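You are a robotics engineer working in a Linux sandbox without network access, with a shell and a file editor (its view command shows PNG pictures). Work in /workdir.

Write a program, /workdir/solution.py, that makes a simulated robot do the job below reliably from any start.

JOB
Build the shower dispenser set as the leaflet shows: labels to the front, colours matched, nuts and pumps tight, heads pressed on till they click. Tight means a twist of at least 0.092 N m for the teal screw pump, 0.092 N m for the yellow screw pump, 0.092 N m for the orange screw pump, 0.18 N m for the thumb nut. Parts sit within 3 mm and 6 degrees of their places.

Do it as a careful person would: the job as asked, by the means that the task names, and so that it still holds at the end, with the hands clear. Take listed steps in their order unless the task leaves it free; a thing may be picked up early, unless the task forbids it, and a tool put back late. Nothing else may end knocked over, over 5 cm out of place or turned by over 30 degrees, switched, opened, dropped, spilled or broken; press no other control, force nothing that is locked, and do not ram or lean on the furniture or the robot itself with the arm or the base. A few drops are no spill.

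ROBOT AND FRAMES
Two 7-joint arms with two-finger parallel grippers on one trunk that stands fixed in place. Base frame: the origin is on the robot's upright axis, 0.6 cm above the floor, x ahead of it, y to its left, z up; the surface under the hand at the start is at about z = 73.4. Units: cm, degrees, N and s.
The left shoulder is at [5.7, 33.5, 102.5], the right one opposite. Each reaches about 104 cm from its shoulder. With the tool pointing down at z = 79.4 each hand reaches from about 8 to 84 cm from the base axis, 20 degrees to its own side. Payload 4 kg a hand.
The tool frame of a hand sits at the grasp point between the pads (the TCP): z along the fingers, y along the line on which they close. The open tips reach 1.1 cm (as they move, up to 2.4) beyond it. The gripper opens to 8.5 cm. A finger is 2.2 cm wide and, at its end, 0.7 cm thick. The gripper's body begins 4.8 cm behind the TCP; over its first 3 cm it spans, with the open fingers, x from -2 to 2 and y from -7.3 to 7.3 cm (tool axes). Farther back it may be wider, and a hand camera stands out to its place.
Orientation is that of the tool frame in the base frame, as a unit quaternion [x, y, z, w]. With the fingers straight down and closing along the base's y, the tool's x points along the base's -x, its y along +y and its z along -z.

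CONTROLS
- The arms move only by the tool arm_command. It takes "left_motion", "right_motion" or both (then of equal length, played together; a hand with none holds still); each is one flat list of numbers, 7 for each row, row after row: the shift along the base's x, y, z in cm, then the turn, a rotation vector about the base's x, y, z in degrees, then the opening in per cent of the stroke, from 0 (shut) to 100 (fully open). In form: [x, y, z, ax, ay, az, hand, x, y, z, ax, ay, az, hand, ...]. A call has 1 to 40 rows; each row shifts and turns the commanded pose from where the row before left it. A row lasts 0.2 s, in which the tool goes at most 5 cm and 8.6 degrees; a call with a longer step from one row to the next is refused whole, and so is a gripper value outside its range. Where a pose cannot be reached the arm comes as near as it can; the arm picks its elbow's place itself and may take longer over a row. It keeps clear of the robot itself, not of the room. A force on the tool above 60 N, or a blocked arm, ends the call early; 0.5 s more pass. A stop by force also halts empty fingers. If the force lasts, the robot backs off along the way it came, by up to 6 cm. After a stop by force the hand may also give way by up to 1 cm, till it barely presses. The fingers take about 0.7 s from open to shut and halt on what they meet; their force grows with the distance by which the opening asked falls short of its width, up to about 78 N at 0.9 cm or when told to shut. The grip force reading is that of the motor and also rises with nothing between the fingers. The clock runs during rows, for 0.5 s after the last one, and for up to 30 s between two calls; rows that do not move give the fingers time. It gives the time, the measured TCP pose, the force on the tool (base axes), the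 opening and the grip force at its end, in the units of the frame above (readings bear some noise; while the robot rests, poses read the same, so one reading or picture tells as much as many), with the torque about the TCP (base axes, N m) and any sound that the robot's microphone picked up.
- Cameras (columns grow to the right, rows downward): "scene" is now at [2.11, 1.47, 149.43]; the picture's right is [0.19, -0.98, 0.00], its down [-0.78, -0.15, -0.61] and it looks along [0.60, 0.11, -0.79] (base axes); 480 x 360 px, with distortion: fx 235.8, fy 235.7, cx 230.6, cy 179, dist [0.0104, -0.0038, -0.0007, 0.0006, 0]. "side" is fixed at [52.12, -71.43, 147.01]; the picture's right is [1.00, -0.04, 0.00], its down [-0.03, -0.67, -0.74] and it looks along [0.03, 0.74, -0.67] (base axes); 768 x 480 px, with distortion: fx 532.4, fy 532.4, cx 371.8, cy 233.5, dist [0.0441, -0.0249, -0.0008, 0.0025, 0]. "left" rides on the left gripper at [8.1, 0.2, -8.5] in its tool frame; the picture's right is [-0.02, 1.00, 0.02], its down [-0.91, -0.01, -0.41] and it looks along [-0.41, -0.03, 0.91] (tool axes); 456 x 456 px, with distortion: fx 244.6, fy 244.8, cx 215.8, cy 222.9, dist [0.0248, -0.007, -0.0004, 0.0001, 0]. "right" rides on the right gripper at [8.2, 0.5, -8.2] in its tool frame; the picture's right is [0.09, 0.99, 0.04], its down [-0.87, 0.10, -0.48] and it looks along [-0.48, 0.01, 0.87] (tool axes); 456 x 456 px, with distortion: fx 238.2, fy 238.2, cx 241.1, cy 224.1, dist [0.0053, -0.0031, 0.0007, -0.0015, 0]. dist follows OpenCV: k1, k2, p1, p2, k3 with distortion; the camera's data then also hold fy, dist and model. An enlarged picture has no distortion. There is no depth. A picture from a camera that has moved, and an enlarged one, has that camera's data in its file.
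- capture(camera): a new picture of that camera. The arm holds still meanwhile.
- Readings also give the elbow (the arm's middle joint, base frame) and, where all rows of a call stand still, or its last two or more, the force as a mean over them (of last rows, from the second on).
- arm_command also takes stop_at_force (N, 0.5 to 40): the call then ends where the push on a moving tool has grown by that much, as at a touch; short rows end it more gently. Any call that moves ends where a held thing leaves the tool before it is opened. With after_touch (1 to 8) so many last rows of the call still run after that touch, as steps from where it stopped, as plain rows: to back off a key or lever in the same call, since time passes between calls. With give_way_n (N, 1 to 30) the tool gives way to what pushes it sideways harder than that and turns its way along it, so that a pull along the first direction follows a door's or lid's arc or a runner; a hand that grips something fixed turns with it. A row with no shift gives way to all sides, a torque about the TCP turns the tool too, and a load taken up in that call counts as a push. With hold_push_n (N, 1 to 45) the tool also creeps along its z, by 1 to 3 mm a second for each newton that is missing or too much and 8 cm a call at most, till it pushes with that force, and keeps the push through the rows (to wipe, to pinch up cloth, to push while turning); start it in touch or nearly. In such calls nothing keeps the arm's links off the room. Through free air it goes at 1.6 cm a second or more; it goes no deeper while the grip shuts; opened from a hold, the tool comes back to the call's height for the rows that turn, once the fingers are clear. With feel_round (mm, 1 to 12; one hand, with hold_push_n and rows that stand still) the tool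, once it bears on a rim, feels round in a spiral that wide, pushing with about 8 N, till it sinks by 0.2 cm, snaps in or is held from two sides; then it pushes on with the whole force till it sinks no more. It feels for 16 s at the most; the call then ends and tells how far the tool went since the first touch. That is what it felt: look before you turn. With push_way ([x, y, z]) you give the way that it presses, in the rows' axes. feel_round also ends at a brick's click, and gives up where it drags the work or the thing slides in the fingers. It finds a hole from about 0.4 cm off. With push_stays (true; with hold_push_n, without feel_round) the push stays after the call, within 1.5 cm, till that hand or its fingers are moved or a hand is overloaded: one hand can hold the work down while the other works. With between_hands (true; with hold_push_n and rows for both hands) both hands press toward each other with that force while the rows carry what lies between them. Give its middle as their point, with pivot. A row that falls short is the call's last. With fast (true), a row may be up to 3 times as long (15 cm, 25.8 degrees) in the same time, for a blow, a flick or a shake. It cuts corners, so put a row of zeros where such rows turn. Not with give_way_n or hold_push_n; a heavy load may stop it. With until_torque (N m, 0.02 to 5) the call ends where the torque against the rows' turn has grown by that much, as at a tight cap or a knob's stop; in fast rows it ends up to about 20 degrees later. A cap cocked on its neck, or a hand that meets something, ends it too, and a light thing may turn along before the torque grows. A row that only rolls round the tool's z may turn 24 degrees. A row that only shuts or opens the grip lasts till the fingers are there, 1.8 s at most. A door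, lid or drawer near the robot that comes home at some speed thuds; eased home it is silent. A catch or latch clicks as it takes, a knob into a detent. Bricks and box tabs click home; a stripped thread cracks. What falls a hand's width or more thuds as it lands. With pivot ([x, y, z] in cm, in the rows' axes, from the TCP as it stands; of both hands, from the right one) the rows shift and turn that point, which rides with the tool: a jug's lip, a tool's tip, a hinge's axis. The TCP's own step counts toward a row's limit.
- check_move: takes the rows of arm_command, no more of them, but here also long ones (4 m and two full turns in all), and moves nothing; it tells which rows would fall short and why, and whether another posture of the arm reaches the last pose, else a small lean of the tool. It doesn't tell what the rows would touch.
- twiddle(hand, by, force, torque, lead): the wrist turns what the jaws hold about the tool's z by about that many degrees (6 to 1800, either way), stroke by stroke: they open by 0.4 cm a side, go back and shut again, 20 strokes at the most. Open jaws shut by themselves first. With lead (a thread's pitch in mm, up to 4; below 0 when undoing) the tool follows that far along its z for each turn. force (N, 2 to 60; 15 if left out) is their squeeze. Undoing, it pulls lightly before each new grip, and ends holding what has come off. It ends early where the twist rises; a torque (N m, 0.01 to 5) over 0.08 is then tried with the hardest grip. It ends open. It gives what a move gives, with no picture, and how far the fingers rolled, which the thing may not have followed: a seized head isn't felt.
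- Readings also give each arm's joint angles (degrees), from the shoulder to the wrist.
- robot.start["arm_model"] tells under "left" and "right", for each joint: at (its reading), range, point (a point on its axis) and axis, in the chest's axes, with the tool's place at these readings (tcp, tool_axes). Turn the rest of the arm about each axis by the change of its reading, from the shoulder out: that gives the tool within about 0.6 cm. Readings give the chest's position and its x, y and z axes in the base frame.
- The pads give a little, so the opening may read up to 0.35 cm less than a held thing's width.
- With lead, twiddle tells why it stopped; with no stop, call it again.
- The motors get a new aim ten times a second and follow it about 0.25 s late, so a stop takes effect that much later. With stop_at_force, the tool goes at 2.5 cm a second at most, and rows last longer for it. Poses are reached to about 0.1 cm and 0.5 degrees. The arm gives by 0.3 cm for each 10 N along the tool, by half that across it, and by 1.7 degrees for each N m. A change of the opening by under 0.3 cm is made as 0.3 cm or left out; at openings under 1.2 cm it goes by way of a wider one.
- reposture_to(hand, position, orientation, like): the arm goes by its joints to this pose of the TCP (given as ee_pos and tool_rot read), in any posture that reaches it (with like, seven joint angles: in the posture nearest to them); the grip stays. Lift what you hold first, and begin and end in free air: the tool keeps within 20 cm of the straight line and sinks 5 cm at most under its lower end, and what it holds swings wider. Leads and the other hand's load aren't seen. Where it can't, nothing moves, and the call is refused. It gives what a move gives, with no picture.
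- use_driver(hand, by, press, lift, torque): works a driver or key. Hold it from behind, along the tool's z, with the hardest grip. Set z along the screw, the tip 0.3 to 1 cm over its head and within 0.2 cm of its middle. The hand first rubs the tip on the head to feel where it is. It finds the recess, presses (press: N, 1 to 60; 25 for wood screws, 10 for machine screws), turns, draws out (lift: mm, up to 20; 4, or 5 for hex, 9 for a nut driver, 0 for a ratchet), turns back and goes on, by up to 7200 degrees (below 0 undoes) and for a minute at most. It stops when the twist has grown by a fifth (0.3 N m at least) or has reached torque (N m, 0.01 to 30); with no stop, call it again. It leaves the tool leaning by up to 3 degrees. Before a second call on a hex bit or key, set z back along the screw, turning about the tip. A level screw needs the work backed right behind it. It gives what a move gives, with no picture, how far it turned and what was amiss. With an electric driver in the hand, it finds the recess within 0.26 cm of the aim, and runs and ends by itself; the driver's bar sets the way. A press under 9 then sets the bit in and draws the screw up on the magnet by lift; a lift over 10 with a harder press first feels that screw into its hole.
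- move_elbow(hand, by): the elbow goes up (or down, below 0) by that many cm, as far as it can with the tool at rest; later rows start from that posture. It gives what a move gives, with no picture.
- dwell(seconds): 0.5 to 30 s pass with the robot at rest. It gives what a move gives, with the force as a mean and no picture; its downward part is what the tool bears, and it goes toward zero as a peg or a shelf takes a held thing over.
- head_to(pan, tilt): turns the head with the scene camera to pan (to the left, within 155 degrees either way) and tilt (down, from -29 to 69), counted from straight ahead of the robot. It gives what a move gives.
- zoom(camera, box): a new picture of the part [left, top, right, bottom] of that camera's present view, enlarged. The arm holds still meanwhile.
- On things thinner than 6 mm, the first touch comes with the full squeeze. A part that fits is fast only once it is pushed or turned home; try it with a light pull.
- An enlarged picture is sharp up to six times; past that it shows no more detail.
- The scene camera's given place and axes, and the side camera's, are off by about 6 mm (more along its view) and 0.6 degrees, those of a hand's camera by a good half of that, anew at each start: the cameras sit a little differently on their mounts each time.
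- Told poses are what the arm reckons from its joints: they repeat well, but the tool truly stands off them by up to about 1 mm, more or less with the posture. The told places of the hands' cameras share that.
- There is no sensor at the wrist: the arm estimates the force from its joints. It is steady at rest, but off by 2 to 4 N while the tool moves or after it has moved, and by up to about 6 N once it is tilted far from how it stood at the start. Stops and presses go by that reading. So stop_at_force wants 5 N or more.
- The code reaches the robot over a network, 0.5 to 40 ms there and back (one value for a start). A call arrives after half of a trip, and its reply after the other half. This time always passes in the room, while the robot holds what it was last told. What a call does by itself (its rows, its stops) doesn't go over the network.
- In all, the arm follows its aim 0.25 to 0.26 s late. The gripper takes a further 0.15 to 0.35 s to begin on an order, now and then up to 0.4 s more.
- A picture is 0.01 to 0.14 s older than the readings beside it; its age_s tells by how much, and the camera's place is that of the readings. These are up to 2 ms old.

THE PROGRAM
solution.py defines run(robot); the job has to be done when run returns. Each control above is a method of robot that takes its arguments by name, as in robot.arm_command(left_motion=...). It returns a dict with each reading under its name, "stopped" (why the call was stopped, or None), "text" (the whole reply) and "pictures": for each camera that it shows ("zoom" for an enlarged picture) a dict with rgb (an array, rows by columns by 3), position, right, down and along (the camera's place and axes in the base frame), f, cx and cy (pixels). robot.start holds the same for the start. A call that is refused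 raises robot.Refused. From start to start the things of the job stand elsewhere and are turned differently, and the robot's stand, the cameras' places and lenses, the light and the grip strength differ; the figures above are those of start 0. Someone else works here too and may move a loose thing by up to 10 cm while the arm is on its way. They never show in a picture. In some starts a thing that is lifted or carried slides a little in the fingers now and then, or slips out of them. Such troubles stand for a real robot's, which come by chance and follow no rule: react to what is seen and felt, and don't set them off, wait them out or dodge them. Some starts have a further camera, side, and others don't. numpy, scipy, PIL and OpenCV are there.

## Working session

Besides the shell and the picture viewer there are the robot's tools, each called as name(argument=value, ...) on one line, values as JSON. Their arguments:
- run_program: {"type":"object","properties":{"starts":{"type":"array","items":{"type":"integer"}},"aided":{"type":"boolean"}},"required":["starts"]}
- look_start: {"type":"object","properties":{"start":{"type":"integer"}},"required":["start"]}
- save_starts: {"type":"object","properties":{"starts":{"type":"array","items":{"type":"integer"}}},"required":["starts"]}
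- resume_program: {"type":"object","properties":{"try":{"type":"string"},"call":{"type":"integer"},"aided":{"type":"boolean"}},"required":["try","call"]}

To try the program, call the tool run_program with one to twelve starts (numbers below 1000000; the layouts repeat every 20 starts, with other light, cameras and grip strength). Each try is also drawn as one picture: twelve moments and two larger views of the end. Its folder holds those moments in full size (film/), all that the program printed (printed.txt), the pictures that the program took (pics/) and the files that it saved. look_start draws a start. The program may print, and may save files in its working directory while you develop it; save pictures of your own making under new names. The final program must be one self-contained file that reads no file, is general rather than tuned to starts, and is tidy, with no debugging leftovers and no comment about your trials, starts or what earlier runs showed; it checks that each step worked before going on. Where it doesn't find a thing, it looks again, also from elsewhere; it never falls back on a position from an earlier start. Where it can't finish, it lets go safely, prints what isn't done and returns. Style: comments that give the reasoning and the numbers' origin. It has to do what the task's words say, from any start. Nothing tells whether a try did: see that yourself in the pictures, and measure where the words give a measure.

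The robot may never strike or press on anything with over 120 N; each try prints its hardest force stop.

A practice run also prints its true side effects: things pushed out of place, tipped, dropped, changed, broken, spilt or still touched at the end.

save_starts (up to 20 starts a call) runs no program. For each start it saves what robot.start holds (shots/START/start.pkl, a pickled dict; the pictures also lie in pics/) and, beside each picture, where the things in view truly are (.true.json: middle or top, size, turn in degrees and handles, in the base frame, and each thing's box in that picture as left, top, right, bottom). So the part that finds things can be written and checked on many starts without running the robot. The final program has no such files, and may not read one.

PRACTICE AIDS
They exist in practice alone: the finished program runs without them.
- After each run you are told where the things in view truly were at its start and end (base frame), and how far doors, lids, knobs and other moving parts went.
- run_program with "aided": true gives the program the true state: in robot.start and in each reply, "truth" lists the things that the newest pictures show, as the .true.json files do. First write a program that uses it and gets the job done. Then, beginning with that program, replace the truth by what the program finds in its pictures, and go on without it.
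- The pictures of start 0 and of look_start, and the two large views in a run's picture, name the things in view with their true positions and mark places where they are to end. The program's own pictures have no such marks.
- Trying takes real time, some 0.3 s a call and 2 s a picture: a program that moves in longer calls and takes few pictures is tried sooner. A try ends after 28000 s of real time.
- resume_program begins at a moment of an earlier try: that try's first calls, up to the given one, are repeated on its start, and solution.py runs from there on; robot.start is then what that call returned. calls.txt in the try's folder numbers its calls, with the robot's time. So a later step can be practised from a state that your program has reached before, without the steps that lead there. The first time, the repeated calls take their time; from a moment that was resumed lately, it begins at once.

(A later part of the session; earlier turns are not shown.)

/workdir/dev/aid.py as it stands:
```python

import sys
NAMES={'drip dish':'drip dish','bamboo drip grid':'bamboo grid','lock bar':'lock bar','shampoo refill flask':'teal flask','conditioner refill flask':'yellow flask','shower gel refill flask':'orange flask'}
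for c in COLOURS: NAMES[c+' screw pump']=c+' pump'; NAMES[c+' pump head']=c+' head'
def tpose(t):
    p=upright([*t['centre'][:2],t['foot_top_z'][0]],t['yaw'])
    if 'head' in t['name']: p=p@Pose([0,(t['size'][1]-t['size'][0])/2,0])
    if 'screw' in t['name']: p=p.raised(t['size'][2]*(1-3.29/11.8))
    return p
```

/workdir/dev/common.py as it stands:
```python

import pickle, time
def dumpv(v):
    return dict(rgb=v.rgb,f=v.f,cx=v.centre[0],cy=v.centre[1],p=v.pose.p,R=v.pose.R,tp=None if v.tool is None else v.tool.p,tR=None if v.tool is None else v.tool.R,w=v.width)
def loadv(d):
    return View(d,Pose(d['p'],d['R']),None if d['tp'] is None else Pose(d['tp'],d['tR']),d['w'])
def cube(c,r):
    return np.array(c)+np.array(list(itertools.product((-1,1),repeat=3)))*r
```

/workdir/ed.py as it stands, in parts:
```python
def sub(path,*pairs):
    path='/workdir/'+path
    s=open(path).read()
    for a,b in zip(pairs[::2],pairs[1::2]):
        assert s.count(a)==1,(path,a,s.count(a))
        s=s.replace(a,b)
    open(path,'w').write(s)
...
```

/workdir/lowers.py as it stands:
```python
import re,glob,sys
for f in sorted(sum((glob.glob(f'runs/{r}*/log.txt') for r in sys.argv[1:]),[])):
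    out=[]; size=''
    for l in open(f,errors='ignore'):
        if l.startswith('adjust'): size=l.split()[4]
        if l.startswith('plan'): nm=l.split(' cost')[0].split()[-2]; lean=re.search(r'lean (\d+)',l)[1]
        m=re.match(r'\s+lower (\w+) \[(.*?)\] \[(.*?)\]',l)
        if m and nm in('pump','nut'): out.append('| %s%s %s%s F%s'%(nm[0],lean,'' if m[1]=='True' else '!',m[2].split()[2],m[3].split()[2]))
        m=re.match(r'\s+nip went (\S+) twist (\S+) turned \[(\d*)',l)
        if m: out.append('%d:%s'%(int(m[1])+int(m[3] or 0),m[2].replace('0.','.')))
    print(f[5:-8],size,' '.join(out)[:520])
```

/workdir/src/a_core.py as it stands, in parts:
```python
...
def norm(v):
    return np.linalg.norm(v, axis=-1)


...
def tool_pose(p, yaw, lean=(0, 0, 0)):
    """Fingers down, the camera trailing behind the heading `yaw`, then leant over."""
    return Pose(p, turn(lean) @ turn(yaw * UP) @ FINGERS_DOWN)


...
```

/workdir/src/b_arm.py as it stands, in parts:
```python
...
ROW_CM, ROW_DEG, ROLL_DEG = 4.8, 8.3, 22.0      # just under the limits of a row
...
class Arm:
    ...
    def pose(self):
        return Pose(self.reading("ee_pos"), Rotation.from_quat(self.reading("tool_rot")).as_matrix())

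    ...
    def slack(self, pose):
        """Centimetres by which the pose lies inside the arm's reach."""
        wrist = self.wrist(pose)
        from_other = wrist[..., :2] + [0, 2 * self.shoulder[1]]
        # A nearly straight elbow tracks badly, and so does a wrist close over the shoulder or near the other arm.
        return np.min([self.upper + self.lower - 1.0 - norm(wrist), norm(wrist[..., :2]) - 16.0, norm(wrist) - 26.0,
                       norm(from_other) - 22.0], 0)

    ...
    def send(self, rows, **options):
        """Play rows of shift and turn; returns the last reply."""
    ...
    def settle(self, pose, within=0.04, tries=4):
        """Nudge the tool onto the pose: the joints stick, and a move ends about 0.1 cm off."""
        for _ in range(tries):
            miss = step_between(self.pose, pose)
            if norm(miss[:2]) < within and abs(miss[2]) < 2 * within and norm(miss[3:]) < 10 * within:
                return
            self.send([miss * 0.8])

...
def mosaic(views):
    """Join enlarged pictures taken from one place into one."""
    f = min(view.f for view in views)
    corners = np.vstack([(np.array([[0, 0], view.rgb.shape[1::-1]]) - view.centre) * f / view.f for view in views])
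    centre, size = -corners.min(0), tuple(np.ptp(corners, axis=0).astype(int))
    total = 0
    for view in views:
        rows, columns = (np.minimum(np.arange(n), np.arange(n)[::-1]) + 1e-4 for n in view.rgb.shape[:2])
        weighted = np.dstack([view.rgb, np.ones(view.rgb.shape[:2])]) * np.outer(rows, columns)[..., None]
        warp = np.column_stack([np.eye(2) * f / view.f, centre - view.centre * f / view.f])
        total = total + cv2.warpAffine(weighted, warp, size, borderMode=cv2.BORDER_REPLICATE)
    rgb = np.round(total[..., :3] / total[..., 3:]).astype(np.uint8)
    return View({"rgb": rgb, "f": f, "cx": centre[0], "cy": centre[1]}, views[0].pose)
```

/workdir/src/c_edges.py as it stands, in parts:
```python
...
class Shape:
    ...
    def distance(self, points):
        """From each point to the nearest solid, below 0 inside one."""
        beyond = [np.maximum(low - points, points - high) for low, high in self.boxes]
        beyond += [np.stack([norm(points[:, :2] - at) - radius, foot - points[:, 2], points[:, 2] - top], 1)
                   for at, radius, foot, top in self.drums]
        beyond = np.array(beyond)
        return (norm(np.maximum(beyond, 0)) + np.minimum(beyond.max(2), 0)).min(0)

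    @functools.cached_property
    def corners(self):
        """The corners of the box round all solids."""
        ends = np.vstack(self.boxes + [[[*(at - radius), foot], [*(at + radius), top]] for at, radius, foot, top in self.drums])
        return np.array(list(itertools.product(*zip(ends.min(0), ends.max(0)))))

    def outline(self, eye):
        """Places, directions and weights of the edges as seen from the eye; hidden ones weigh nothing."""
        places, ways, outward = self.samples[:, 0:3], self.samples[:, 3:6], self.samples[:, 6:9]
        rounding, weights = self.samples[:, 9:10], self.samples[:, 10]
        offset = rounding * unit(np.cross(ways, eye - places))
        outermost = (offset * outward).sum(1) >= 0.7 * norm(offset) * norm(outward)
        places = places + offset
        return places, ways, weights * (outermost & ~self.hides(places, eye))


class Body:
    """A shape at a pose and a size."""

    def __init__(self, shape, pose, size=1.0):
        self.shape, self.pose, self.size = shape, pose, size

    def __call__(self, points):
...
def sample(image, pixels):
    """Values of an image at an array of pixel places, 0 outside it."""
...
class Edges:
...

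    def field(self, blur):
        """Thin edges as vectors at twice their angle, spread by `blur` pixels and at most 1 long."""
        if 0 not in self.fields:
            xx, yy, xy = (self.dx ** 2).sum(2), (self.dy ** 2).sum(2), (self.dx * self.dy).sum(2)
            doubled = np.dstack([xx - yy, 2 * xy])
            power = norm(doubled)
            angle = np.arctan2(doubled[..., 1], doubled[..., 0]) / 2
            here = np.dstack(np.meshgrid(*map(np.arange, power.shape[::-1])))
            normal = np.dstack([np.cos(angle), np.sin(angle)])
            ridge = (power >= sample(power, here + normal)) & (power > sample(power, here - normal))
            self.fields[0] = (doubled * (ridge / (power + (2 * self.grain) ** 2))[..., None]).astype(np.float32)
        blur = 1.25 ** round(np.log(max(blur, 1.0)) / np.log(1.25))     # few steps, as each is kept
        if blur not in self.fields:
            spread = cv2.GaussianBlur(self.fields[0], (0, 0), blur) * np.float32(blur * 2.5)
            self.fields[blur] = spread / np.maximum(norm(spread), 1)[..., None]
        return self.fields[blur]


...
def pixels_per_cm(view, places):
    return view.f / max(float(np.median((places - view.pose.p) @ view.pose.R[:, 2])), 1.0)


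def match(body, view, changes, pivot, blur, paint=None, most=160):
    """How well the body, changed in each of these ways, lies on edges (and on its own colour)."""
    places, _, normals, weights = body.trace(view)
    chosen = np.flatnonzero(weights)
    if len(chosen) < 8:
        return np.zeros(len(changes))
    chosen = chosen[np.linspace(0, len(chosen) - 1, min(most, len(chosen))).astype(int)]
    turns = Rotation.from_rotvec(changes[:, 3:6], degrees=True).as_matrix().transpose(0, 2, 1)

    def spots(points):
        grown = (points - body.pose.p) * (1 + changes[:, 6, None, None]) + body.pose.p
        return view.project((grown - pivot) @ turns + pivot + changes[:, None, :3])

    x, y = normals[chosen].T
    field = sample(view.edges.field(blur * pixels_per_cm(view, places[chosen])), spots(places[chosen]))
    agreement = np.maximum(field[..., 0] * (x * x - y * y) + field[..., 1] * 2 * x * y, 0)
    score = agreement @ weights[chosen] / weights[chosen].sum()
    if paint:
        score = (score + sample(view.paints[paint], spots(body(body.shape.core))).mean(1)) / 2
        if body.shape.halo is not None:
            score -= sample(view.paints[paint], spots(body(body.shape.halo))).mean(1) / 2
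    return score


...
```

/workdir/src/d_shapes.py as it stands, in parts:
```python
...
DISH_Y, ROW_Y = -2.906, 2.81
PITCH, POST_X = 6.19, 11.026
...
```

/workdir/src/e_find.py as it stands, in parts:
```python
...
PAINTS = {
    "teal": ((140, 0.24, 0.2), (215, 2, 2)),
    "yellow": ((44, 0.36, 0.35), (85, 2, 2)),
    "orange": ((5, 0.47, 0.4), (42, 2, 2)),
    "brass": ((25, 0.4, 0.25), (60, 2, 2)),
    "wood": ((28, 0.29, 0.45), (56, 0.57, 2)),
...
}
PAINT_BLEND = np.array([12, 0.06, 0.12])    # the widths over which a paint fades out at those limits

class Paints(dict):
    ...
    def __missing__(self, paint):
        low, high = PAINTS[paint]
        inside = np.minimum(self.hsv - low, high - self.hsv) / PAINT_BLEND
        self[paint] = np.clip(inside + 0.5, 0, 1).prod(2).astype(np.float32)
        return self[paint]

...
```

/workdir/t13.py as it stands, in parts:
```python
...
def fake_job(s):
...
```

```bash
cd /workdir && cat env.py | head -80; cat t13.py; ls shots | head -50; sed -n 284,320p src/c_edges.py
```

```text
import glob,sys
for _f in sorted(glob.glob('/workdir/src/*.py'))+['/workdir/dev/common.py']:
    exec(compile(open(_f).read(),_f,'exec'))
def sheet(ims,out='pics/m.png',cols=4,size=None,labels=None):
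    ims=[cv2.resize(i,(size,int(size*i.shape[0]/i.shape[1])),interpolation=cv2.INTER_AREA if size<i.shape[1] else cv2.INTER_CUBIC) if size else i for i in ims]
    w=max(i.shape[1] for i in ims);h=max(i.shape[0] for i in ims)
    W=np.zeros((h*((len(ims)+cols-1)//cols),w*min(cols,len(ims)),3),np.uint8)
    for k,i in enumerate(ims):
        i=np.ascontiguousarray(i).copy(); cv2.putText(i,str(labels[k] if labels else k),(3,14),0,0.5,(255,0,0),1)
        W[k//cols*h:k//cols*h+i.shape[0],k%cols*w:k%cols*w+i.shape[1]]=i
    cv2.imwrite(out,W[...,::-1])
def gam(i,g=0.6): return (255*(i/255.)**g).astype(np.uint8)
np.set_printoptions(precision=3,suppress=True,linewidth=170)
import json,os
def pic(path):
    d=json.load(open(path.replace('.png','.json'))); d['rgb']=cv2.imread(path)[...,::-1].copy(); return d
def over_from(folder,first):
    ps=[pic(f'{folder}/pics/{k:03d}_zoom.png') for k in range(first,first+6)]
    v=mosaic([View(p,told_pose(p)) for p in ps])
    v.paints=Paints(v.rgb, median_colour([v], lattice(range(45, 80, 2), range(-25, 50, 2), [74.0])))
    return v
def draw(v,*bs,k=None):
    k=k or (2 if v.rgb.shape[1]<700 else 1)
    im=cv2.resize((255*(v.rgb/255.)**0.75).astype(np.uint8),None,fx=k,fy=k,interpolation=cv2.INTER_CUBIC)
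    for b in bs:
        if b is None: continue
        _,pix,_,w=b.trace(v)
        for p in pix[w>0]: cv2.circle(im,tuple(int(x) for x in np.round(((p+.5)*k-.5)*16)),10*k,(255,0,0),-1,cv2.LINE_AA,4)
    return im
class Fake:
    class Refused(Exception): pass
    def __init__(self): self.start={}
_CALLS=[0]
_s=open('/workdir/dev/log.py').read(); exec(_s[_s.index('def restore('):_s.index('def quiet')])
def load_insp(run,n):
    path=f'/workdir/runs/{run}/insp{n:03d}.pkl'; vs,name,region,st=pickle.load(open(path,'rb'))
    job=restore(Fake(),path,st); part=job.things[name]; views=[loadv(d) for d in vs]
    for v in views: v.screens=[*job.bench.bodies(part.body),Body(hand_shape(v.width),v.tool)]
    job.tell_colours(views)
    return job,part,views,region,job.seat_pose(Pose(dict(job.steps())[name]))
def pp(p): return '%s yaw %.0f tilt %.0f'%(p.p.round(2),p.yaw,p.tilt)
from env import *
exec(open('dev/aid.py').read())
# offline: plan every step for every layout, from the true places
class Fake:
    class Refused(Exception): pass
def fake_job(s):
    r=Fake(); r.start=pickle.load(open(f'shots/{s}/start.pkl','rb')); job=Job(r)
    import json
    T=[]
    for f in glob.glob(f'shots/{s}/pics/*.true.json'):
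        x=json.load(open(f)); T+=x if isinstance(x,list) else [v for v in x.values() if isinstance(v,list) and v and isinstance(v[0],dict)][0]
    T=list({(t['name'],tuple(t['centre'])):t for t in T}.values())
    st=[t for t in T if 'stand' in t['name']][0]; size=st['size'][0]/25.14; b=job.bench
    b.stand=Body(STAND.shape,tpose(st),size); b.table=st['foot_top_z'][0]; nuts=['first thumb nut','second thumb nut']
    for t in T:
        n=nuts.pop(0) if t['name']=='thumb nut' else NAMES.get(t['name'])
        if n: job.things[n].body=Body(job.things[n].kind.shape,tpose(t),size)
    P=np.array([job.things[c+' pump'].body.pose.p for c in COLOURS if job.things[c+' pump'].body])
    if len(P)==3: job.things['rack'].body=Body(RACK.shape,upright([*P.mean(0)[:2],b.table],bearing(P[1]-P[0])),size)
    b.top=cv2.convexHull(np.vstack([x.corners for x in b.bodies()])[:,:2].astype(np.float32)); job.order=COLOURS
    return job
if __name__=='__main__':
  for s in range(0,20,3):
    job=fake_job(s); b=job.bench; out=[]; t0=time.time()
    for name,place in job.steps():
        part=job.things[name]; kind=part.kind
        if part.body is None: out.append('-'); part.body=Body(kind.shape,Pose(),b.stand.size)
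        else:
            goals=[job.seat_pose(upright(place,y)) for y in range(0,360,360 if kind is FLASK else kind.period or 30)]
            try:
                g=b.plan_move(part,goals,True)
                out.append('%s%.1f/%.0f%s'%(g.arm.side[0],g.cost,180-g.tool.tilt,'' if g.goal in goals else 'R')+('*' if abs(g.width/b.stand.size-kind.holds[0].width)>.1 else ''))
                arm=g.arm; st=g.tool.raised(kind.lift); n=job.link.now
                n[arm.side+'_ee_pos']=st.p; n[arm.side+'_tool_rot']=Rotation.from_matrix(st.R).as_quat(); n[arm.side+'_grip_width']=g.width
                n[arm.side+'_joint angles']=[0]*6+[(180-arm.roll(st))*arm.sign]
                arm.load=part.body.at(g.tool.inv()@part.body.pose); keep=part.body; part.body=None
                w=b.route(arm,g.goal.raised(kind.entry+1.5)@arm.load.pose.inv())
                out[-1]+='h%.0f%s'%(w[0](arm.load.corners)[:,2].min()-b.table,'+'*(len(w)-1)); arm.load=None; part.body=keep
            except Setback as e: out.append('NO')
        part.body=part.body.at(job.seat_pose(Pose(place)))
        if kind.lead:
            g,st=b.plan_screwing(part,None)
            if st<260 or g.tool.tilt<179: out[-1]+='(%d,%.0f)'%(st,180-g.tool.tilt)
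        b.stand=Body(b.stand.shape.holding(kind.shape,np.array(place)),b.stand.pose,b.stand.size); b.things.remove(part)
    print(s,' '.join(out).replace('/0',''),'%.0fs'%(time.time()-t0))
0
1
10
11
12
13
14
15
16
17
18
19
2
20
21
22
3
4
40
41
5
6
7
8
9


def effects(places, pull, pivot, origin):
    """What each of the seven figures of a change does to the misfits."""
    return np.hstack([pull, np.radians(np.cross(places - pivot, pull)), (pull * (places - origin)).sum(1, keepdims=True)])


def robust_step(rows, misses, trust, reach, doubt, change):
    """The change, improved by least squares that ignore far misses, and the weight left to each miss."""
    free, step = doubt > 0, np.zeros(len(doubt))
    prior, used = 1 / doubt[free] ** 2, rows[:, free]
    for _ in range(6):
        weights = trust / (1 + ((misses - rows @ step) / (0.6 * reach)) ** 2) ** 2
        step[free] = np.linalg.solve(used.T @ (used * weights[:, None]) + np.diag(prior),
                                     used.T @ (weights * misses) - prior * change[free])
    return change + step, weights


def polish(body, views, doubt, pivot, change):
    """Pull the body onto the nearest edges. Returns it and the share of its edges found."""
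    for reach in (4, 3, 2, 2):
        now = changed(body, change, pivot)
        places, misses, pull, weights, clear = map(np.concatenate, zip(*(misfits(now, view, reach) for view in views)))
        if not len(places):
            return body, 0.0
        rows = effects(places, pull, pivot + change[:3], now.pose.p)
        change, found = robust_step(rows, misses, weights * clear, reach, doubt, change)
    return changed(body, change, pivot), float(found.sum() / weights.sum())


def align(body, views, doubt, pivot=None, paint=None):
    """Fit a body to the views. Returns it with the share of its edges that were found."""
    doubt = np.array(doubt, float)
    pivot = body.pose.p if pivot is None else np.asarray(pivot, float)
    return max((polish(body, views, doubt, pivot, change) for change in search(body, views, doubt, pivot, paint)),
               key=lambda fitted: fitted[1])
```

```bash
cd /workdir && cat > t30.py <<'E'
from t13 import *
for s in range(20):
    job=fake_job(s); b=job.bench; st=b.stand
    out=[]
    for x in (-POST_X,POST_X):
        p=st([x,ROW_Y,12.5])
        out.append('%s L %.1f R %.1f'%(p[:2].round(0),*[a.slack(tool_pose(p,0)) for a in job.arms]))
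    print(s,st.pose.p.round(1),'%.0f'%st.pose.yaw,out,job.arms[0].hand_length.round(1))
E
python t30.py; python - <<'E'
import pickle
d=pickle.load(open('/workdir/shots/0/start.pkl','rb'))
import pprint; pprint.pprint(d['arm_model']['left'],width=200)
E
python lowers.py 024 | cut -c1-400
```

```text
0 [64.5 10.3 73.4] 15 ['[53. 10.] L 17.6 R 6.5', '[74. 16.] L 0.5 R -12.7'] 31.0
1 [49.   5.4 73.2] 8 ['[37.  7.] L 17.6 R 19.2', '[60. 10.] L 11.7 R 1.4'] 31.0
2 [54.9  2.4 74.3] 82 ['[51. -8.] L 9.5 R 19.1', '[54. 14.] L 18.5 R 3.8'] 31.0
3 [57.5 -5.4 74.7] -64 ['[55.  6.] L 14.0 R 7.8', '[ 65. -14.] L -4.8 R 8.8'] 31.0
4 [61.1 13.1 74.4] 163 ['[71.  7.] L -0.2 R -6.0', '[49. 14.] L 22.3 R 6.6'] 31.0
5 [59.3  7.  74.3] 123 ['[63. -4.] L 3.0 R 6.3', '[51. 15.] L 21.4 R 4.8'] 31.0
6 [48.2  9.2 73.7] -91 ['[51. 21.] L 23.0 R 0.3', '[51. -2.] L 13.2 R 15.5'] 31.0
7 [65.5 22.4 73.7] -71 ['[65. 33.] L 11.9 R -17.6', '[72. 13.] L 2.1 R -9.3'] 31.0
8 [50.5 12.8 75. ] 16 ['[39. 12.] L 16.6 R 13.6', '[60. 18.] L 13.9 R -4.2'] 31.0
9 [57.2 -4.6 73.8] -93 ['[61.  7.] L 9.7 R 2.9', '[ 60. -16.] L -2.4 R 14.5'] 31.0
10 [45.1 -1.3 73.3] -15 ['[35.  4.] L 18.0 R 19.6', '[56. -1.] L 9.7 R 11.4'] 31.0
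11 [51.2 12.7 73.9] -93 ['[55. 24.] L 20.7 R -3.9', '[53.  2.] L 13.4 R 11.8'] 31.0
12 [61.6  7.6 74.6] -93 ['[65. 18.] L 9.6 R -7.3', '[64. -3.] L 2.2 R 5.4'] 31.0
13 [49.7  5.4 74.6] -101 ['[55. 16.] L 18.0 R 0.5', '[50. -7.] L 10.2 R 17.9'] 31.0
14 [46.8  5.  74.1] -99 ['[52. 16.] L 21.3 R 3.2', '[48. -7.] L 12.2 R 20.2'] 31.0
15 [52.5 21.1 73.1] -70 ['[51. 32.] L 21.5 R -8.5', '[59. 12.] L 13.6 R 1.8'] 31.0
16 [53.6  0.  74.6] 7 ['[42.  1.] L 21.5 R 19.6', '[64.  4.] L 5.6 R 1.5'] 31.0
17 [61.5  3.5 74.8] 179 ['[73.  0.] L -3.5 R -4.7', '[50.  1.] L 16.2 R 14.4'] 31.0
18 [60.8 22.6 73.9] -7 ['[50. 27.] L 20.3 R -3.7', '[73. 24.] L 4.0 R -17.0'] 31.0
19 [59.2 13.7 73.9] 87 ['[56.  2.] L 12.6 R 9.5', '[57. 25.] L 19.3 R -6.8'] 31.0
{'at': [-32.57, 31.65, -66.01, 91.87, 29.62, 75.94, 142.36],
 'axis': [[0.0, 0.0, -1.0], [-0.5383, 0.8427, 0.0], [0.4422, 0.2824, 0.8513], [0.4366, 0.7613, -0.4794], [0.7687, -0.5926, -0.241], [0.6106, 0.7919, 0.0004], [0.0019, -0.001, -1.0]],
 'point': [[6.0, 33.0, -12.84], [5.71, 33.45, 0.0], [14.67, 39.93, 17.91], [23.69, 45.39, 36.13], [39.44, 32.55, 31.41], [47.57, 26.26, 28.86], [47.59, 26.23, 12.11]],
 'range': [[-175.0, 175.0], [-126.0, 126.0], [-175.0, 175.0], [2.0, 145.0], [-175.0, 175.0], [-117.0, 117.0], [-175.0, 175.0]],
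 'slides': [False, False, False, False, False, False, False],
 'tcp': [47.62, 26.22, -2.09],
 'tool_axes': [[-1.0, -0.0001, -0.0019], [-0.0001, 1.0, -0.001], [0.0019, -0.001, -1.0]]}
024_start100 0.9691 | n0 0. F4.6 2170:.30 2180:.52 | n8 -0. F3.2 2148:.48 2164:.48 | p15 0.05 F4. 1006:.43 | p15 0.05 F0. 1007:.91 | p22 0.08 F0.7 1007:.65
024_start104 1.0622 | n8 -0.08 F3.3 2087:.55 2128:.52 | n0 -0.12 F6.6 2074:.54 2088:.79 | p15 0. F5.7 936:.38 967:.27 | p8 -0.06 F3.3 939:.36 980:.38 | p8 0.01 F7. 941:.37 971:.43
024_start105 0.9795 | n0 -0.02 F2.7 2107:.06 2367:.13 2549:.25 2810:.23 3071:.21 3331:.29 3441:.24 3702:.29 3728:.29 3797:.19 | n8 -0.05 F2.7 2214:.29 2474:.26 2735:.19 2968:.27 3001:.31 3261:.20 3294:.28 | p0 0.01 F2.9 964:.22 1105:.28
024_start107 0.9646 | n38 -0. F1.2 2095:.39 2103:.49 | n22 -0.03 F4.9 2066:.36 2107:.23 | p37 !0.31 F1.2 | p37 !0.28 F3.7 | p38 !0.3 F5.4 | p38 !0.3 F5.8 | p38 !0.29 F0.9 | p38 !0.28 F5. | p37 !0.27 F5.3 | p37 !0.27 F6.2 | p38 !0.26 F1.3 | p30 0.24 F-1.6 1023:-.09 1267:.05 1278:.07 | p15 0.25 F1.4 1022:-.19 1270:.02 1285:.11 | p15 0.25 F6.1 761:.07 962:.10 1084:.17 1205:.16 1261:.60
024_start110 0.9737 
024_start113 1.0697 | n0 -0.07 F3.4 2076:.51 2094:.62 | n0 -0.07 F2.5 2080:.53 2115:.52 | p0 0.24 F0.1 1021:-.17 1220:.19 1229:.17 | p0 0.23 F0.1 1021:-.09 1242:.38 | p0 0.24 F0.1 1022:-.12 1238:.15
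024_start117 1.0640 
024_start118 1.0517 | n0 0.1 F0. 2321:.00 2576:.42 2579:.59 | n0 0.05 F4.6 2321:.02 2579:.39 2582:.58 | p15 0.24 F0.6 1021:.01 1252:.38 1263:.29 | p30 !0.36 F9.2 | p30 !0.34 F10.3 | p30 !0.33 F8.5 | p30 !0.34 F10.3 | p30 !0.37 F1.8 | p30 !0.35 F11.1 | p30 !0.36 F10.8 | p30 !0.35 F10.4 | p30 !0.34 F10.4 | p30 !0.34 F11. | p30 !0.35 F0.2 | p30 !0.36 F13.2 | p30 !0.32 F7.6 | p30 !0.35 F-0.8 | p30 !0.
```

```bash
cd /workdir && ls runs/024_start105 | grep -v "^fit" | head -40; ls runs/024_start105/film
```

```text
calls.txt
film
film.png
insp075.pkl
insp079.pkl
insp092.pkl
insp096.pkl
insp109.pkl
insp110.pkl
insp111.pkl
insp112.pkl
insp113.pkl
insp114.pkl
insp115.pkl
insp116.pkl
insp117.pkl
insp118.pkl
insp119.pkl
insp120.pkl
insp121.pkl
insp122.pkl
insp125.pkl
insp126.pkl
insp127.pkl
insp128.pkl
insp129.pkl
insp130.pkl
insp131.pkl
insp132.pkl
insp133.pkl
insp134.pkl
insp135.pkl
insp136.pkl
insp137.pkl
insp138.pkl
insp141.pkl
insp142.pkl
insp143.pkl
insp144.pkl
insp145.pkl
00_0s.png
01_66s.png
02_182s.png
03_294s.png
04_458s.png
05_906s.png
06_1139s.png
07_1577s.png
08_1973s.png
09_2430s.png
10_3325s.png
11_3567s.png
```

View /workdir/runs/024_start105/film.png

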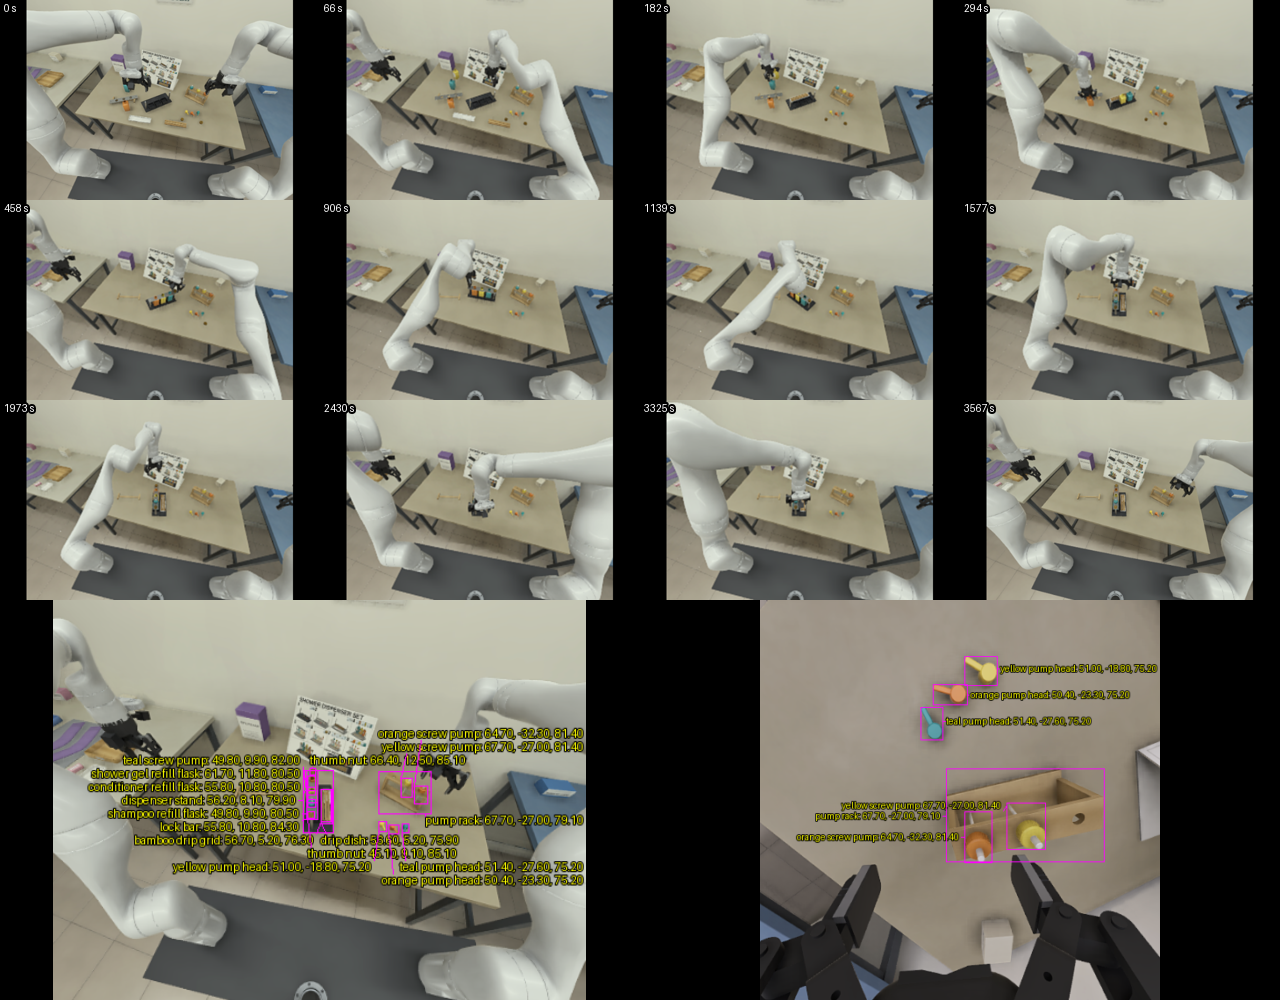

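```bash
cd /workdir && grep -n -B12 -A2 "steps farther" runs/024_start113/log.txt | cut -c1-420 | head -40; tail -5 runs/024_start117/log.txt | cut -c1-300; tail -3 runs/024_start117/calls.txt | cut -c1-200; cat runs/024_start117/printed.txt | tail -5
```

```text
99-UNWIND right [ 20.   42.9 -72.6  95.2  42.6  74.7  99.5] [ 15.1  11.2   4.5  80.9  -0.7  87.7 -10.6]
100-lock bar(1) 0.16; lock bar(0) 0.05; best 0.05; inspect fit061 lock bar None
101-lock bar(1) 0.19; lock bar(0) 0.21; best 0.00; inspect fit062 lock bar None
102-lock bar(1) 0.20; lock bar(0) 0.20; best 0.06; inspect fit063 lock bar None
103-UNWIND left [-33.9  40.3 -69.7  96.4  39.5  72.1 115.3] [ 16.4  11.3   6.2  80.9  -1.   87.7 -10.3]
104-lock bar(1) 0.61; lock bar(0) 0.61; best 0.40; inspect fit064 lock bar [47.28 39.96 75.59] yaw -71 tilt 29
105-lock bar(1) 0.41; lock bar(0) 0.82; best 0.50; inspect fit065 lock bar [47.28 40.04 75.73] yaw -71 tilt 33
106-plan lock bar right cost 7.2 w 4.1 lean 33  to [50.  26.  74.6] yaw -150 tilt 0
107-   fit066 look q=0.73 d [ 0.08 -0.1   0.06 -4.93 13.38 -0.2 ] at [47.35 39.95 75.8 ] yaw -71.6 size 1.070 0.2s
108-   fit067 look q=0.60 d [-0.07 -0.03 -0.13 -4.57 12.46 -0.3 ] at [47.29 39.92 75.66] yaw -71.8 size 1.070 0.1s
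109-SETBACK   File "solution.py", line 299, in send     reply = self.link.call("arm_command", **{f"{self.side}_motion": flat}, **options)   File "solution.py", line 2214, in _logged     r=_call(self,name,**a); _CALLS[0]+=1   File "solution.py", line 159, in call     raise Setback(f"{name} was refused: {refusal}") from None 
110-== saved sb1 call 273 t 629.0
111:lock bar: arm_command was refused: row 1 steps farther than a row can; nothing moved
112-   fit068 refit_stand q=0.66 d [ 0.33 -1.54  0.    0.    0.   -0.41] at [49.74  5.44 74.6 ] yaw -101.3 size 1.070 0.7s
113-survey fit069 ('teal', 'yellow', 'orange') missing [] doubtful ['lock bar', 'carton', 'rack']
114-lock bar(1) 0.82; lock bar(0) 0.82; best 0.30; inspect fit070 lock bar None
115-lock bar(1) 0.79; lock bar(0) 0.79; best 0.29; inspect fit071 lock bar [49.19 33.74 75.64] yaw 107 tilt 2
116-lock bar(1) 0.41; lock bar(0) 0.79; best 0.47; inspect fit072 lock bar [47.29 40.03 75.73] yaw -71 tilt 32
117-plan lock bar right cost 8.1 w 4.1 lean 32  to [50.  26.  74.6] yaw -150 tilt 0
118-   fit073 look q=0.73 d [ 0.07 -0.06  0.05 -4.97 13.39 -0.16] at [47.35 39.97 75.78] yaw -71.6 size 1.070 0.1s
119-   fit074 look q=0.58 d [-0.04 -0.06 -0.2  -4.05 10.14 -0.39] at [47.32 39.91 75.58] yaw -71.9 size 1.070 0.1s
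120-SETBACK   File "solution.py", line 299, in send     reply = self.link.call("arm_command", **{f"{self.side}_motion": flat}, **options)   File "solution.py", line 2214, in _logged     r=_call(self,name,**a); _CALLS[0]+=1   File "solution.py", line 159, in call     raise Setback(f"{name} was refused: {refusal}") from None 
121-== saved sb2 call 314 t 747.1
122:lock bar: arm_command was refused: row 1 steps farther than a row can; nothing moved
123-   fit075 refit_stand q=0.61 d [ 0.34 -1.52  0.    0.    0.   -0.38] at [49.75  5.46 74.6 ] yaw -101.2 size 1.070 0.7s
124-survey fit076 ('teal', 'yellow', 'orange') missing [] doubtful ['lock bar', 'carton', 'rack']
--
336-   fit204 see_load q=0.75 d [-0.01  0.01 -0.04  0.12 -0.24  0.04] at [-0.02 -0.01  2.65] yaw 89.7 size 1.070 0.1s
337-   fit205 <genexpr> q=0.76 d [ 0.01 -0.   -0.02  0.03  0.07 -0.01] at [-0.01 -0.01  2.64] yaw 89.7 size 1.070 0.1s
338-   fit206 <genexpr> q=0.76 d [ 0.01 -0.   -0.02  0.03  0.07 -0.01] at [-0.01 -0.01  2.64] yaw 89.7 size 1.070 0.1s
339-   fit207 see_stand q=0.63 d [0.04 0.01 0.   0.   0.   0.  ] at [49.79  5.51 74.6 ] yaw -101.2 size 1.070 0.5s
340-   fit208 see_stand q=0.63 d [ 0.04  0.01  0.    0.    0.   -0.05] at [49.8   5.51 74.6 ] yaw -101.3 size 1.070 1.3s
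341-   #1204 t=2902 arm_command {'stop_at_force': 5} l [51.5, -1.6, 91.83] F [-1.0, 0.8, -1.1] M [0.06, -0.3, 0.06] w 2.28 92.1 stopped in row 11 (left hand): force
342-   #1210 t=2908 arm_command {} l [51.49, -1.63, 91.22] F [-2.5, 2.4, 23.8] M [0.17, -0.1, 0.2] w 2.28 92.0 heard: snap
343-   press True [ 0.03 -0.07  0.11  0.1  -0.17  0.07] [-0.3  0.2 -2. ]
344-   fit209 refit_stand q=0.59 d [0.02 0.01 0.   0.   0.   0.04] at [49.81  5.52 74.6 ] yaw -101.2 size 1.070 0.7s
345-   fit210 check q=0.62 d [-0.03  0.01  0.01 -0.14 -0.6   0.01] at [51.44 -1.55 88.43] yaw -101.2 size 1.070 0.3s
346-check orange head True [-0.01 -0.04  0.01] yaw 0 tilt 1
347-== saved orange_head call 1220 t 2917.6
348:DONE ['lock bar: arm_command was refused: row 1 steps farther than a row can; nothing moved', 'lock bar: arm_command was refused: row 1 steps farther than a row can; nothing moved', 'lock bar: it is nowhere to be seen', 'lock bar: it is nowhere to be seen'] 3596s
carton(0) 0.44; carton(1) 0.59; teal flask(0) 0.42; teal flask(1) 0.42; yellow flask(0) 0.51; orange flask(0) 0.54; rack(0) 0.59; teal pump(0) 0.67; yellow pump(0) 0.55; orange pump(0) 0.57; bamboo grid(0) 0.81; drip dish(0) 0.74; lock bar(0) 0.61; teal head(0) 0.73; yellow head(0) 0.67; orange head
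== saved ready call 40 t 69.5
plan drip dish left cost 0.0 w 0.3 lean 0  to [61.51  6.61 75.88] yaw 179 tilt 0
   fit005 look q=0.79 d [ 0.08 -0.07  0.    0.    0.    0.42] at [43.24 -4.11 74.8 ] yaw 97.5 size 1.064 0.2s
   fit006 look q=0.75 d [ 0.04 -0.01  0.    0.    0.   -0.06] at [43.28 -4.13 74.8 ] yaw 97.5 size 1.064 0.1s
47 102.7 s arm_command
48 103.8 s arm_command
49 104.5 s arm_command
```

```bash
cd /workdir && ./lg2 024_start113 "plan teal head" "saved teal_head" | head -30; cat t19.py; cat fits.py
```

```text
plan teal head left cost 0.2 w 2.2 lean 0 to [53.98 11.41 88.42] yaw -101 tilt 0
 fit184 look q=0.76 d [ 0.06 -0.16 0. 0. 0. 5.03] at [ 44.55 -19.55 74.6 ] yaw 119.2 0.2s
 fit185 look q=0.62 d [-0.06 -0.06 0. 0. 0. 0.16] at [ 44.49 -19.61 74.6 ] yaw 119.4 0.1s
 route [(44, -19, 4), (44, -19, 7), (39, -4, 12), (53, 11, 18)]
 fit186 see_load q=0.46 d [-0.03 -0.06 -0.07 0. 1.2 2.02] at [-0.02 -0.01 2.61] yaw 92.0 0.1s
 fit187 <genexpr> q=0.51 d [ 0.03 -0. -0.03 0.04 -0.02 2.66] at [ 0.01 -0.01 2.57] yaw 94.7 0.1s
 fit188 <genexpr> q=0.51 d [ 0.03 -0. -0.03 0.04 -0.01 2.65] at [ 0.01 -0.01 2.57] yaw 94.7 0.1s
 #1134 t=2809 {'stop_at_force': 5} l [54.15, 11.47, 91.77] F [-1.4, 0.0, -0.5] M [0.15, -0.24, 0.08] w 2.24 91.3 stopped in row 11 (left hand): force
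 #1140 t=2815 {} l [54.14, 11.39, 91.02] F [-3.5, 1.4, 26.6] M [0.12, -0.2, 0.21] w 2.24 91.5 heard: snap
 press True [-0.04 -0.08 0.02 -0.1 -0.25 0.24] [0. 0.6 1. ]
check teal head True [0.06 0.01 0.02] yaw -2 tilt 0
== saved teal_head call 1150 t 2824.9
from env import *
exec(open('dev/aid.py').read())
for f in sorted(glob.glob('runs/008*/cap*.pkl')):
    d=pickle.load(open(f,'rb')); V=mosaic([loadv(x) for x in d['over']]); s=f.split('start')[1].split('/')[0]
    T=list({(t['name'],tuple(t['centre'])):t for t in d['truth']}.values())
    st=[t for t in T if 'stand' in t['name']][0]; size=st['size'][0]/25.14; z=st['foot_top_z'][0]
    r=Fake(); r.start=pickle.load(open(f'shots/{s}/start.pkl','rb')); job=Job(r); b=job.bench
    b.table=z; b.stand=Body(STAND.shape,tpose(st),size)
    V.paints=Paints(V.rgb, median_colour([V], lattice(range(45, 80, 2), range(-25, 50, 2), [z])))
    seen,_=align(b.stand,[V],[2.5,2.5,1.5,0,0,2,0]); V.pose=b.stand.pose@seen.pose.inv()@V.pose
    lf=job.things['leaflet']; board = Body(LEAFLET.shape, upright(z * UP, -150) @ Pose(R=turn((59, 0, 0))), 1.07)
    lf.body,lq=best_of(job.locate(lf, board, 120, [V], [3, 3, 0, 0, 0, 8, 0.09]))
    sb,sq=best_of(job.locate(Thing("stand", STAND, "black"), Body(STAND.shape, Pose(74 * UP), 1.02), 360, [V], [1.5, 1.5, 0, 0, 0, 8, 0.08]))
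    print('leaflet %.2f stand %.2f e%.1f %.0f'%(lq,sq,norm(sb.pose.p-b.stand.pose.p),wrap(sb.pose.yaw-b.stand.pose.yaw)),end=' | ')
    sc={}; ll=job.locate_lying
    def spy(t,v,fallen):
        r=ll(t,v,fallen); sc.setdefault(t.name,[]).append(sorted({round(float(x[1]),2) for x in r if norm(x[0].pose.p-best_of(r)[0].pose.p)>2 or x[1]==best_of(r)[1]})[::-1][:2]); return r
    job.locate_lying=spy; t0=time.process_time()
    job.take_stock(V,b.things[1:],True); out=[]
    for th in b.things[2:]:
        c=[tpose(t) for t in T if NAMES.get(t['name'])==th.name or (t['name']=='thumb nut' and 'nut' in th.name)]
        e=min([norm(p.p-th.body.pose.p) for p in c],default=-1) if th.body else 99
        if e>0.6 or 'nut' in th.name or sc[th.name][0][0]<0.45: out.append('%s e%.1f %s'%(th.name,e,sc[th.name]))
    print(s,'; '.join(out),'%.0fs'%(time.process_time()-t0),flush=True)
from env import *
import re
def fits_of(d,who,parts):
    """yield (n, part name, view, logged position, yaw, following line) for single-view fits"""
    job=restore(Fake(),d+'/state_ready.pkl'); P=sorted(glob.glob(d+'/pics/*zoom.png'))
    sm=lambda a:cv2.resize(a,(24,24),interpolation=cv2.INTER_AREA).astype(float)
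    T=None; L=open(d+'/log.txt',errors='ignore').read().split('\n'); names=[n for n,_ in job.steps()]; k=0
    for i,l in enumerate(L):
        if l.startswith('== saved') and l.split()[2].replace('_',' ') in names: k=names.index(l.split()[2].replace('_',' '))+1
        m=re.match(r'\s+fit(\d+) (\S+) q=(\S+) d \[(.*?)\] at \[(.*?)\] yaw (\S+)',l)
        if not m or m[2]!=who or k>13 or names[k].split()[-1] not in parts: continue
        if T is None: T=np.array([sm(gam(cv2.imread(p),.75)) for p in P])
        p=pic(P[np.argmin(abs(T-sm(cv2.imread(f'{d}/fit{m[1]}.jpg'))).sum((1,2,3)))]); told=told_pose(p)
        side=[x.split(' cost')[0].split()[-1] for x in L[:i] if x.startswith('plan')][-1]; arm=job.arms[side=='right']
        yield int(m[1]),job.things[names[k]],View(p,told@arm.correction,told@arm.told_mount.inv(),8.5),np.array(m[5].split(),float),float(m[6]),np.array(m[4].split(),float),L[i+1],job
RUNS=[os.path.dirname(f) for f in sorted(glob.glob('runs/0*/state_ready.pkl')) if f[5:8] in('019','021') or f[5:8]>'023']
```

```bash
cd /workdir && cat ed.py && python - <<'E'
from ed import *
sub('src/c_edges.py','''    def field(self, blur):
        """Thin edges as vectors at twice their angle, spread by `blur` pixels and at most 1 long."""
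        if 0 not in self.fields:
            xx, yy, xy = (self.dx ** 2).sum(2), (self.dy ** 2).sum(2), (self.dx * self.dy).sum(2)
            doubled = np.dstack([xx - yy, 2 * xy])
            power = norm(doubled)
            angle = np.arctan2(doubled[..., 1], doubled[..., 0]) / 2
            here = np.dstack(np.meshgrid(*map(np.arange, power.shape[::-1])))
            normal = np.dstack([np.cos(angle), np.sin(angle)])
            ridge = (power >= sample(power, here + normal)) & (power > sample(power, here - normal))
            self.fields[0] = (doubled * (ridge / (power + (2 * self.grain) ** 2))[..., None]).astype(np.float32)
        blur = 1.25 ** round(np.log(max(blur, 1.0)) / np.log(1.25))     # few steps, as each is kept
        if blur not in self.fields:
            spread = cv2.GaussianBlur(self.fields[0], (0, 0), blur) * np.float32(blur * 2.5)
            self.fields[blur] = spread / np.maximum(norm(spread), 1)[..., None]
        return self.fields[blur]
''','''    @functools.cached_property
    def ridges(self):
        """Thin edges as vectors at twice their angle, so that the two sides of a line don't cancel."""
        xx, yy, xy = (self.dx ** 2).sum(2), (self.dy ** 2).sum(2), (self.dx * self.dy).sum(2)
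        doubled = np.dstack([xx - yy, 2 * xy])
        power = norm(doubled)
        angle = np.arctan2(doubled[..., 1], doubled[..., 0]) / 2
        here = np.dstack(np.indices(power.shape, np.float32)[::-1])
        normal = np.dstack([np.cos(angle), np.sin(angle)])
        ridge = (power >= sample(power, here + normal)) & (power > sample(power, here - normal))
        return doubled * (ridge / (power + (2 * self.grain) ** 2))[..., None]

    def field(self, pixels, blur):
        """The ridges at these places, spread by `blur` pixels and at most 1 long."""
        # Each spread picture is kept, so there are few of them, and the smooth ones are thinned out.
        blur = 1.25 ** round(np.log(max(blur, 1.0)) / np.log(1.25))
        step = int(blur / 2) + 1
        if blur not in self.fields:
            spread = cv2.GaussianBlur(self.ridges, (0, 0), blur)[::step, ::step] * np.float32(blur * 2.5)
            self.fields[blur] = spread / np.maximum(norm(spread), 1)[..., None]
        return sample(self.fields[blur], pixels / step)
''','''    field = sample(view.edges.field(blur * pixels_per_cm(view, places[chosen])), spots(places[chosen]))''','''    field = view.edges.field(spots(places[chosen]), blur * pixels_per_cm(view, places[chosen]))''')
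sub('src/b_arm.py','''        total = total + cv2.warpAffine(weighted, warp, size, borderMode=cv2.BORDER_REPLICATE)''','''        total += cv2.warpAffine(np.float32(weighted), warp, size, borderMode=cv2.BORDER_REPLICATE)''',
'''            self.send([miss * 0.8])''','''            count = int(max(norm(miss[:3]) / ROW_CM, norm(miss[3:]) / ROW_DEG)) + 1
            self.send([miss * 0.8 / count] * count)''')
sub('src/e_find.py','''        low, high = PAINTS[paint]
        inside = np.minimum(self.hsv - low, high - self.hsv) / PAINT_BLEND
        self[paint] = np.clip(inside + 0.5, 0, 1).prod(2).astype(np.float32)''','''        low, high = np.float32(PAINTS[paint])
        inside = np.minimum(self.hsv - low, high - self.hsv) / PAINT_BLEND
        self[paint] = np.clip(inside + 0.5, 0, 1).prod(2)''','PAINT_BLEND = np.array([12, 0.06, 0.12])    #','PAINT_BLEND = np.float32([12, 0.06, 0.12])      #')
E
python t31.py; time python t19.py
```

```text
def sub(path,*pairs):
    path='/workdir/'+path
    s=open(path).read()
    for a,b in zip(pairs[::2],pairs[1::2]):
        assert s.count(a)==1,(path,a,s.count(a))
        s=s.replace(a,b)
    open(path,'w').write(s)
def between(path,a,b,new):
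    path='/workdir/'+path
    s=open(path).read()
    assert s.count(a)==1,(path,a,s.count(a))
    i=s.index(a); j=s.index(b,i+1) if b else len(s)
    open(path,'w').write(s[:i]+new+s[j:])
import 82 MB now 83
(701, 1393, 3)
view 124 MB now 113
[(358, 480, 3), (358, 480, 3), (358, 480, 3), (358, 480, 3), (358, 480, 3), (358, 480, 3)]
mosaic 206 MB now 192
paints 206 MB now 151
leaflet 227 MB now 227
stand 247 MB now 246
stock 263 MB now 261
12
leaflet 0.71 stand 0.66 e0.0 -0 | 0 first thumb nut e0.1 [[0.69, 0.67]]; second thumb nut e0.1 [[0.67, 0.2]]; rest e99.0 [[0.12, 0.06], [0.18, 0.12]] 30s
leaflet 0.78 stand 0.64 e0.0 -0 | 1 lock bar e0.7 [[0.62, 0.35]]; first thumb nut e0.2 [[0.66, 0.65]]; second thumb nut e0.2 [[0.65, 0.16]]; rest e99.0 [[0.06, 0.05], [0.18, 0.15]] 34s
leaflet 0.75 stand 0.65 e0.0 0 | 2 first thumb nut e0.1 [[0.67, 0.66]]; second thumb nut e0.2 [[0.66, 0.0]]; rest e99.0 [[0.06, 0.05], [0.18, 0.14]] 31s
leaflet 0.53 stand 0.58 e0.0 -0 | 3 first thumb nut e0.1 [[0.63, 0.62]]; second thumb nut e0.1 [[0.62, 0.16]]; rest e99.0 [[0.06, 0.02], [0.18, 0.07]] 32s
leaflet 0.69 stand 0.66 e0.0 0 | 4 first thumb nut e0.1 [[0.7, 0.66]]; second thumb nut e0.3 [[0.66, 0.07]]; rest e99.0 [[0.13, 0.09], [0.17, 0.13]] 29s
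leaflet 0.76 stand 0.60 e0.0 0 | 5 first thumb nut e0.1 [[0.67, 0.16]]; second thumb nut e0.2 [[0.67, 0.16]]; rest e99.0 [[0.15, 0.1], [0.24, 0.23]] 27s
leaflet 0.74 stand 0.65 e0.0 0 | 6 lock bar e1.1 [[0.57, 0.25]]; first thumb nut e0.1 [[0.67, 0.64]]; second thumb nut e0.1 [[0.64, 0.19]]; rest e99.0 [[0.04, 0.03], [0.2, 0.13]] 29s
leaflet 0.60 stand 0.64 e0.0 -0 | 7 first thumb nut e0.3 [[0.65, 0.56]]; second thumb nut e0.3 [[0.56, 0.16]]; rest e99.0 [[0.21, 0.15], [0.25, 0.21]] 26s
leaflet 0.67 stand 0.68 e0.0 0 | 8 first thumb nut e0.1 [[0.67, 0.66]]; second thumb nut e0.2 [[0.66, 0.16]]; rest e99.0 [[0.05, 0.03], [0.29, 0.22]] 27s
leaflet 0.76 stand 0.65 e0.0 -0 | 9 first thumb nut e0.1 [[0.7, 0.66]]; second thumb nut e0.2 [[0.66, 0.15]]; rest e99.0 [[0.16, 0.13], [0.15, 0.13]] 27s
real	6m4.955s
user	6m9.724s
sys	0m2.278s
```

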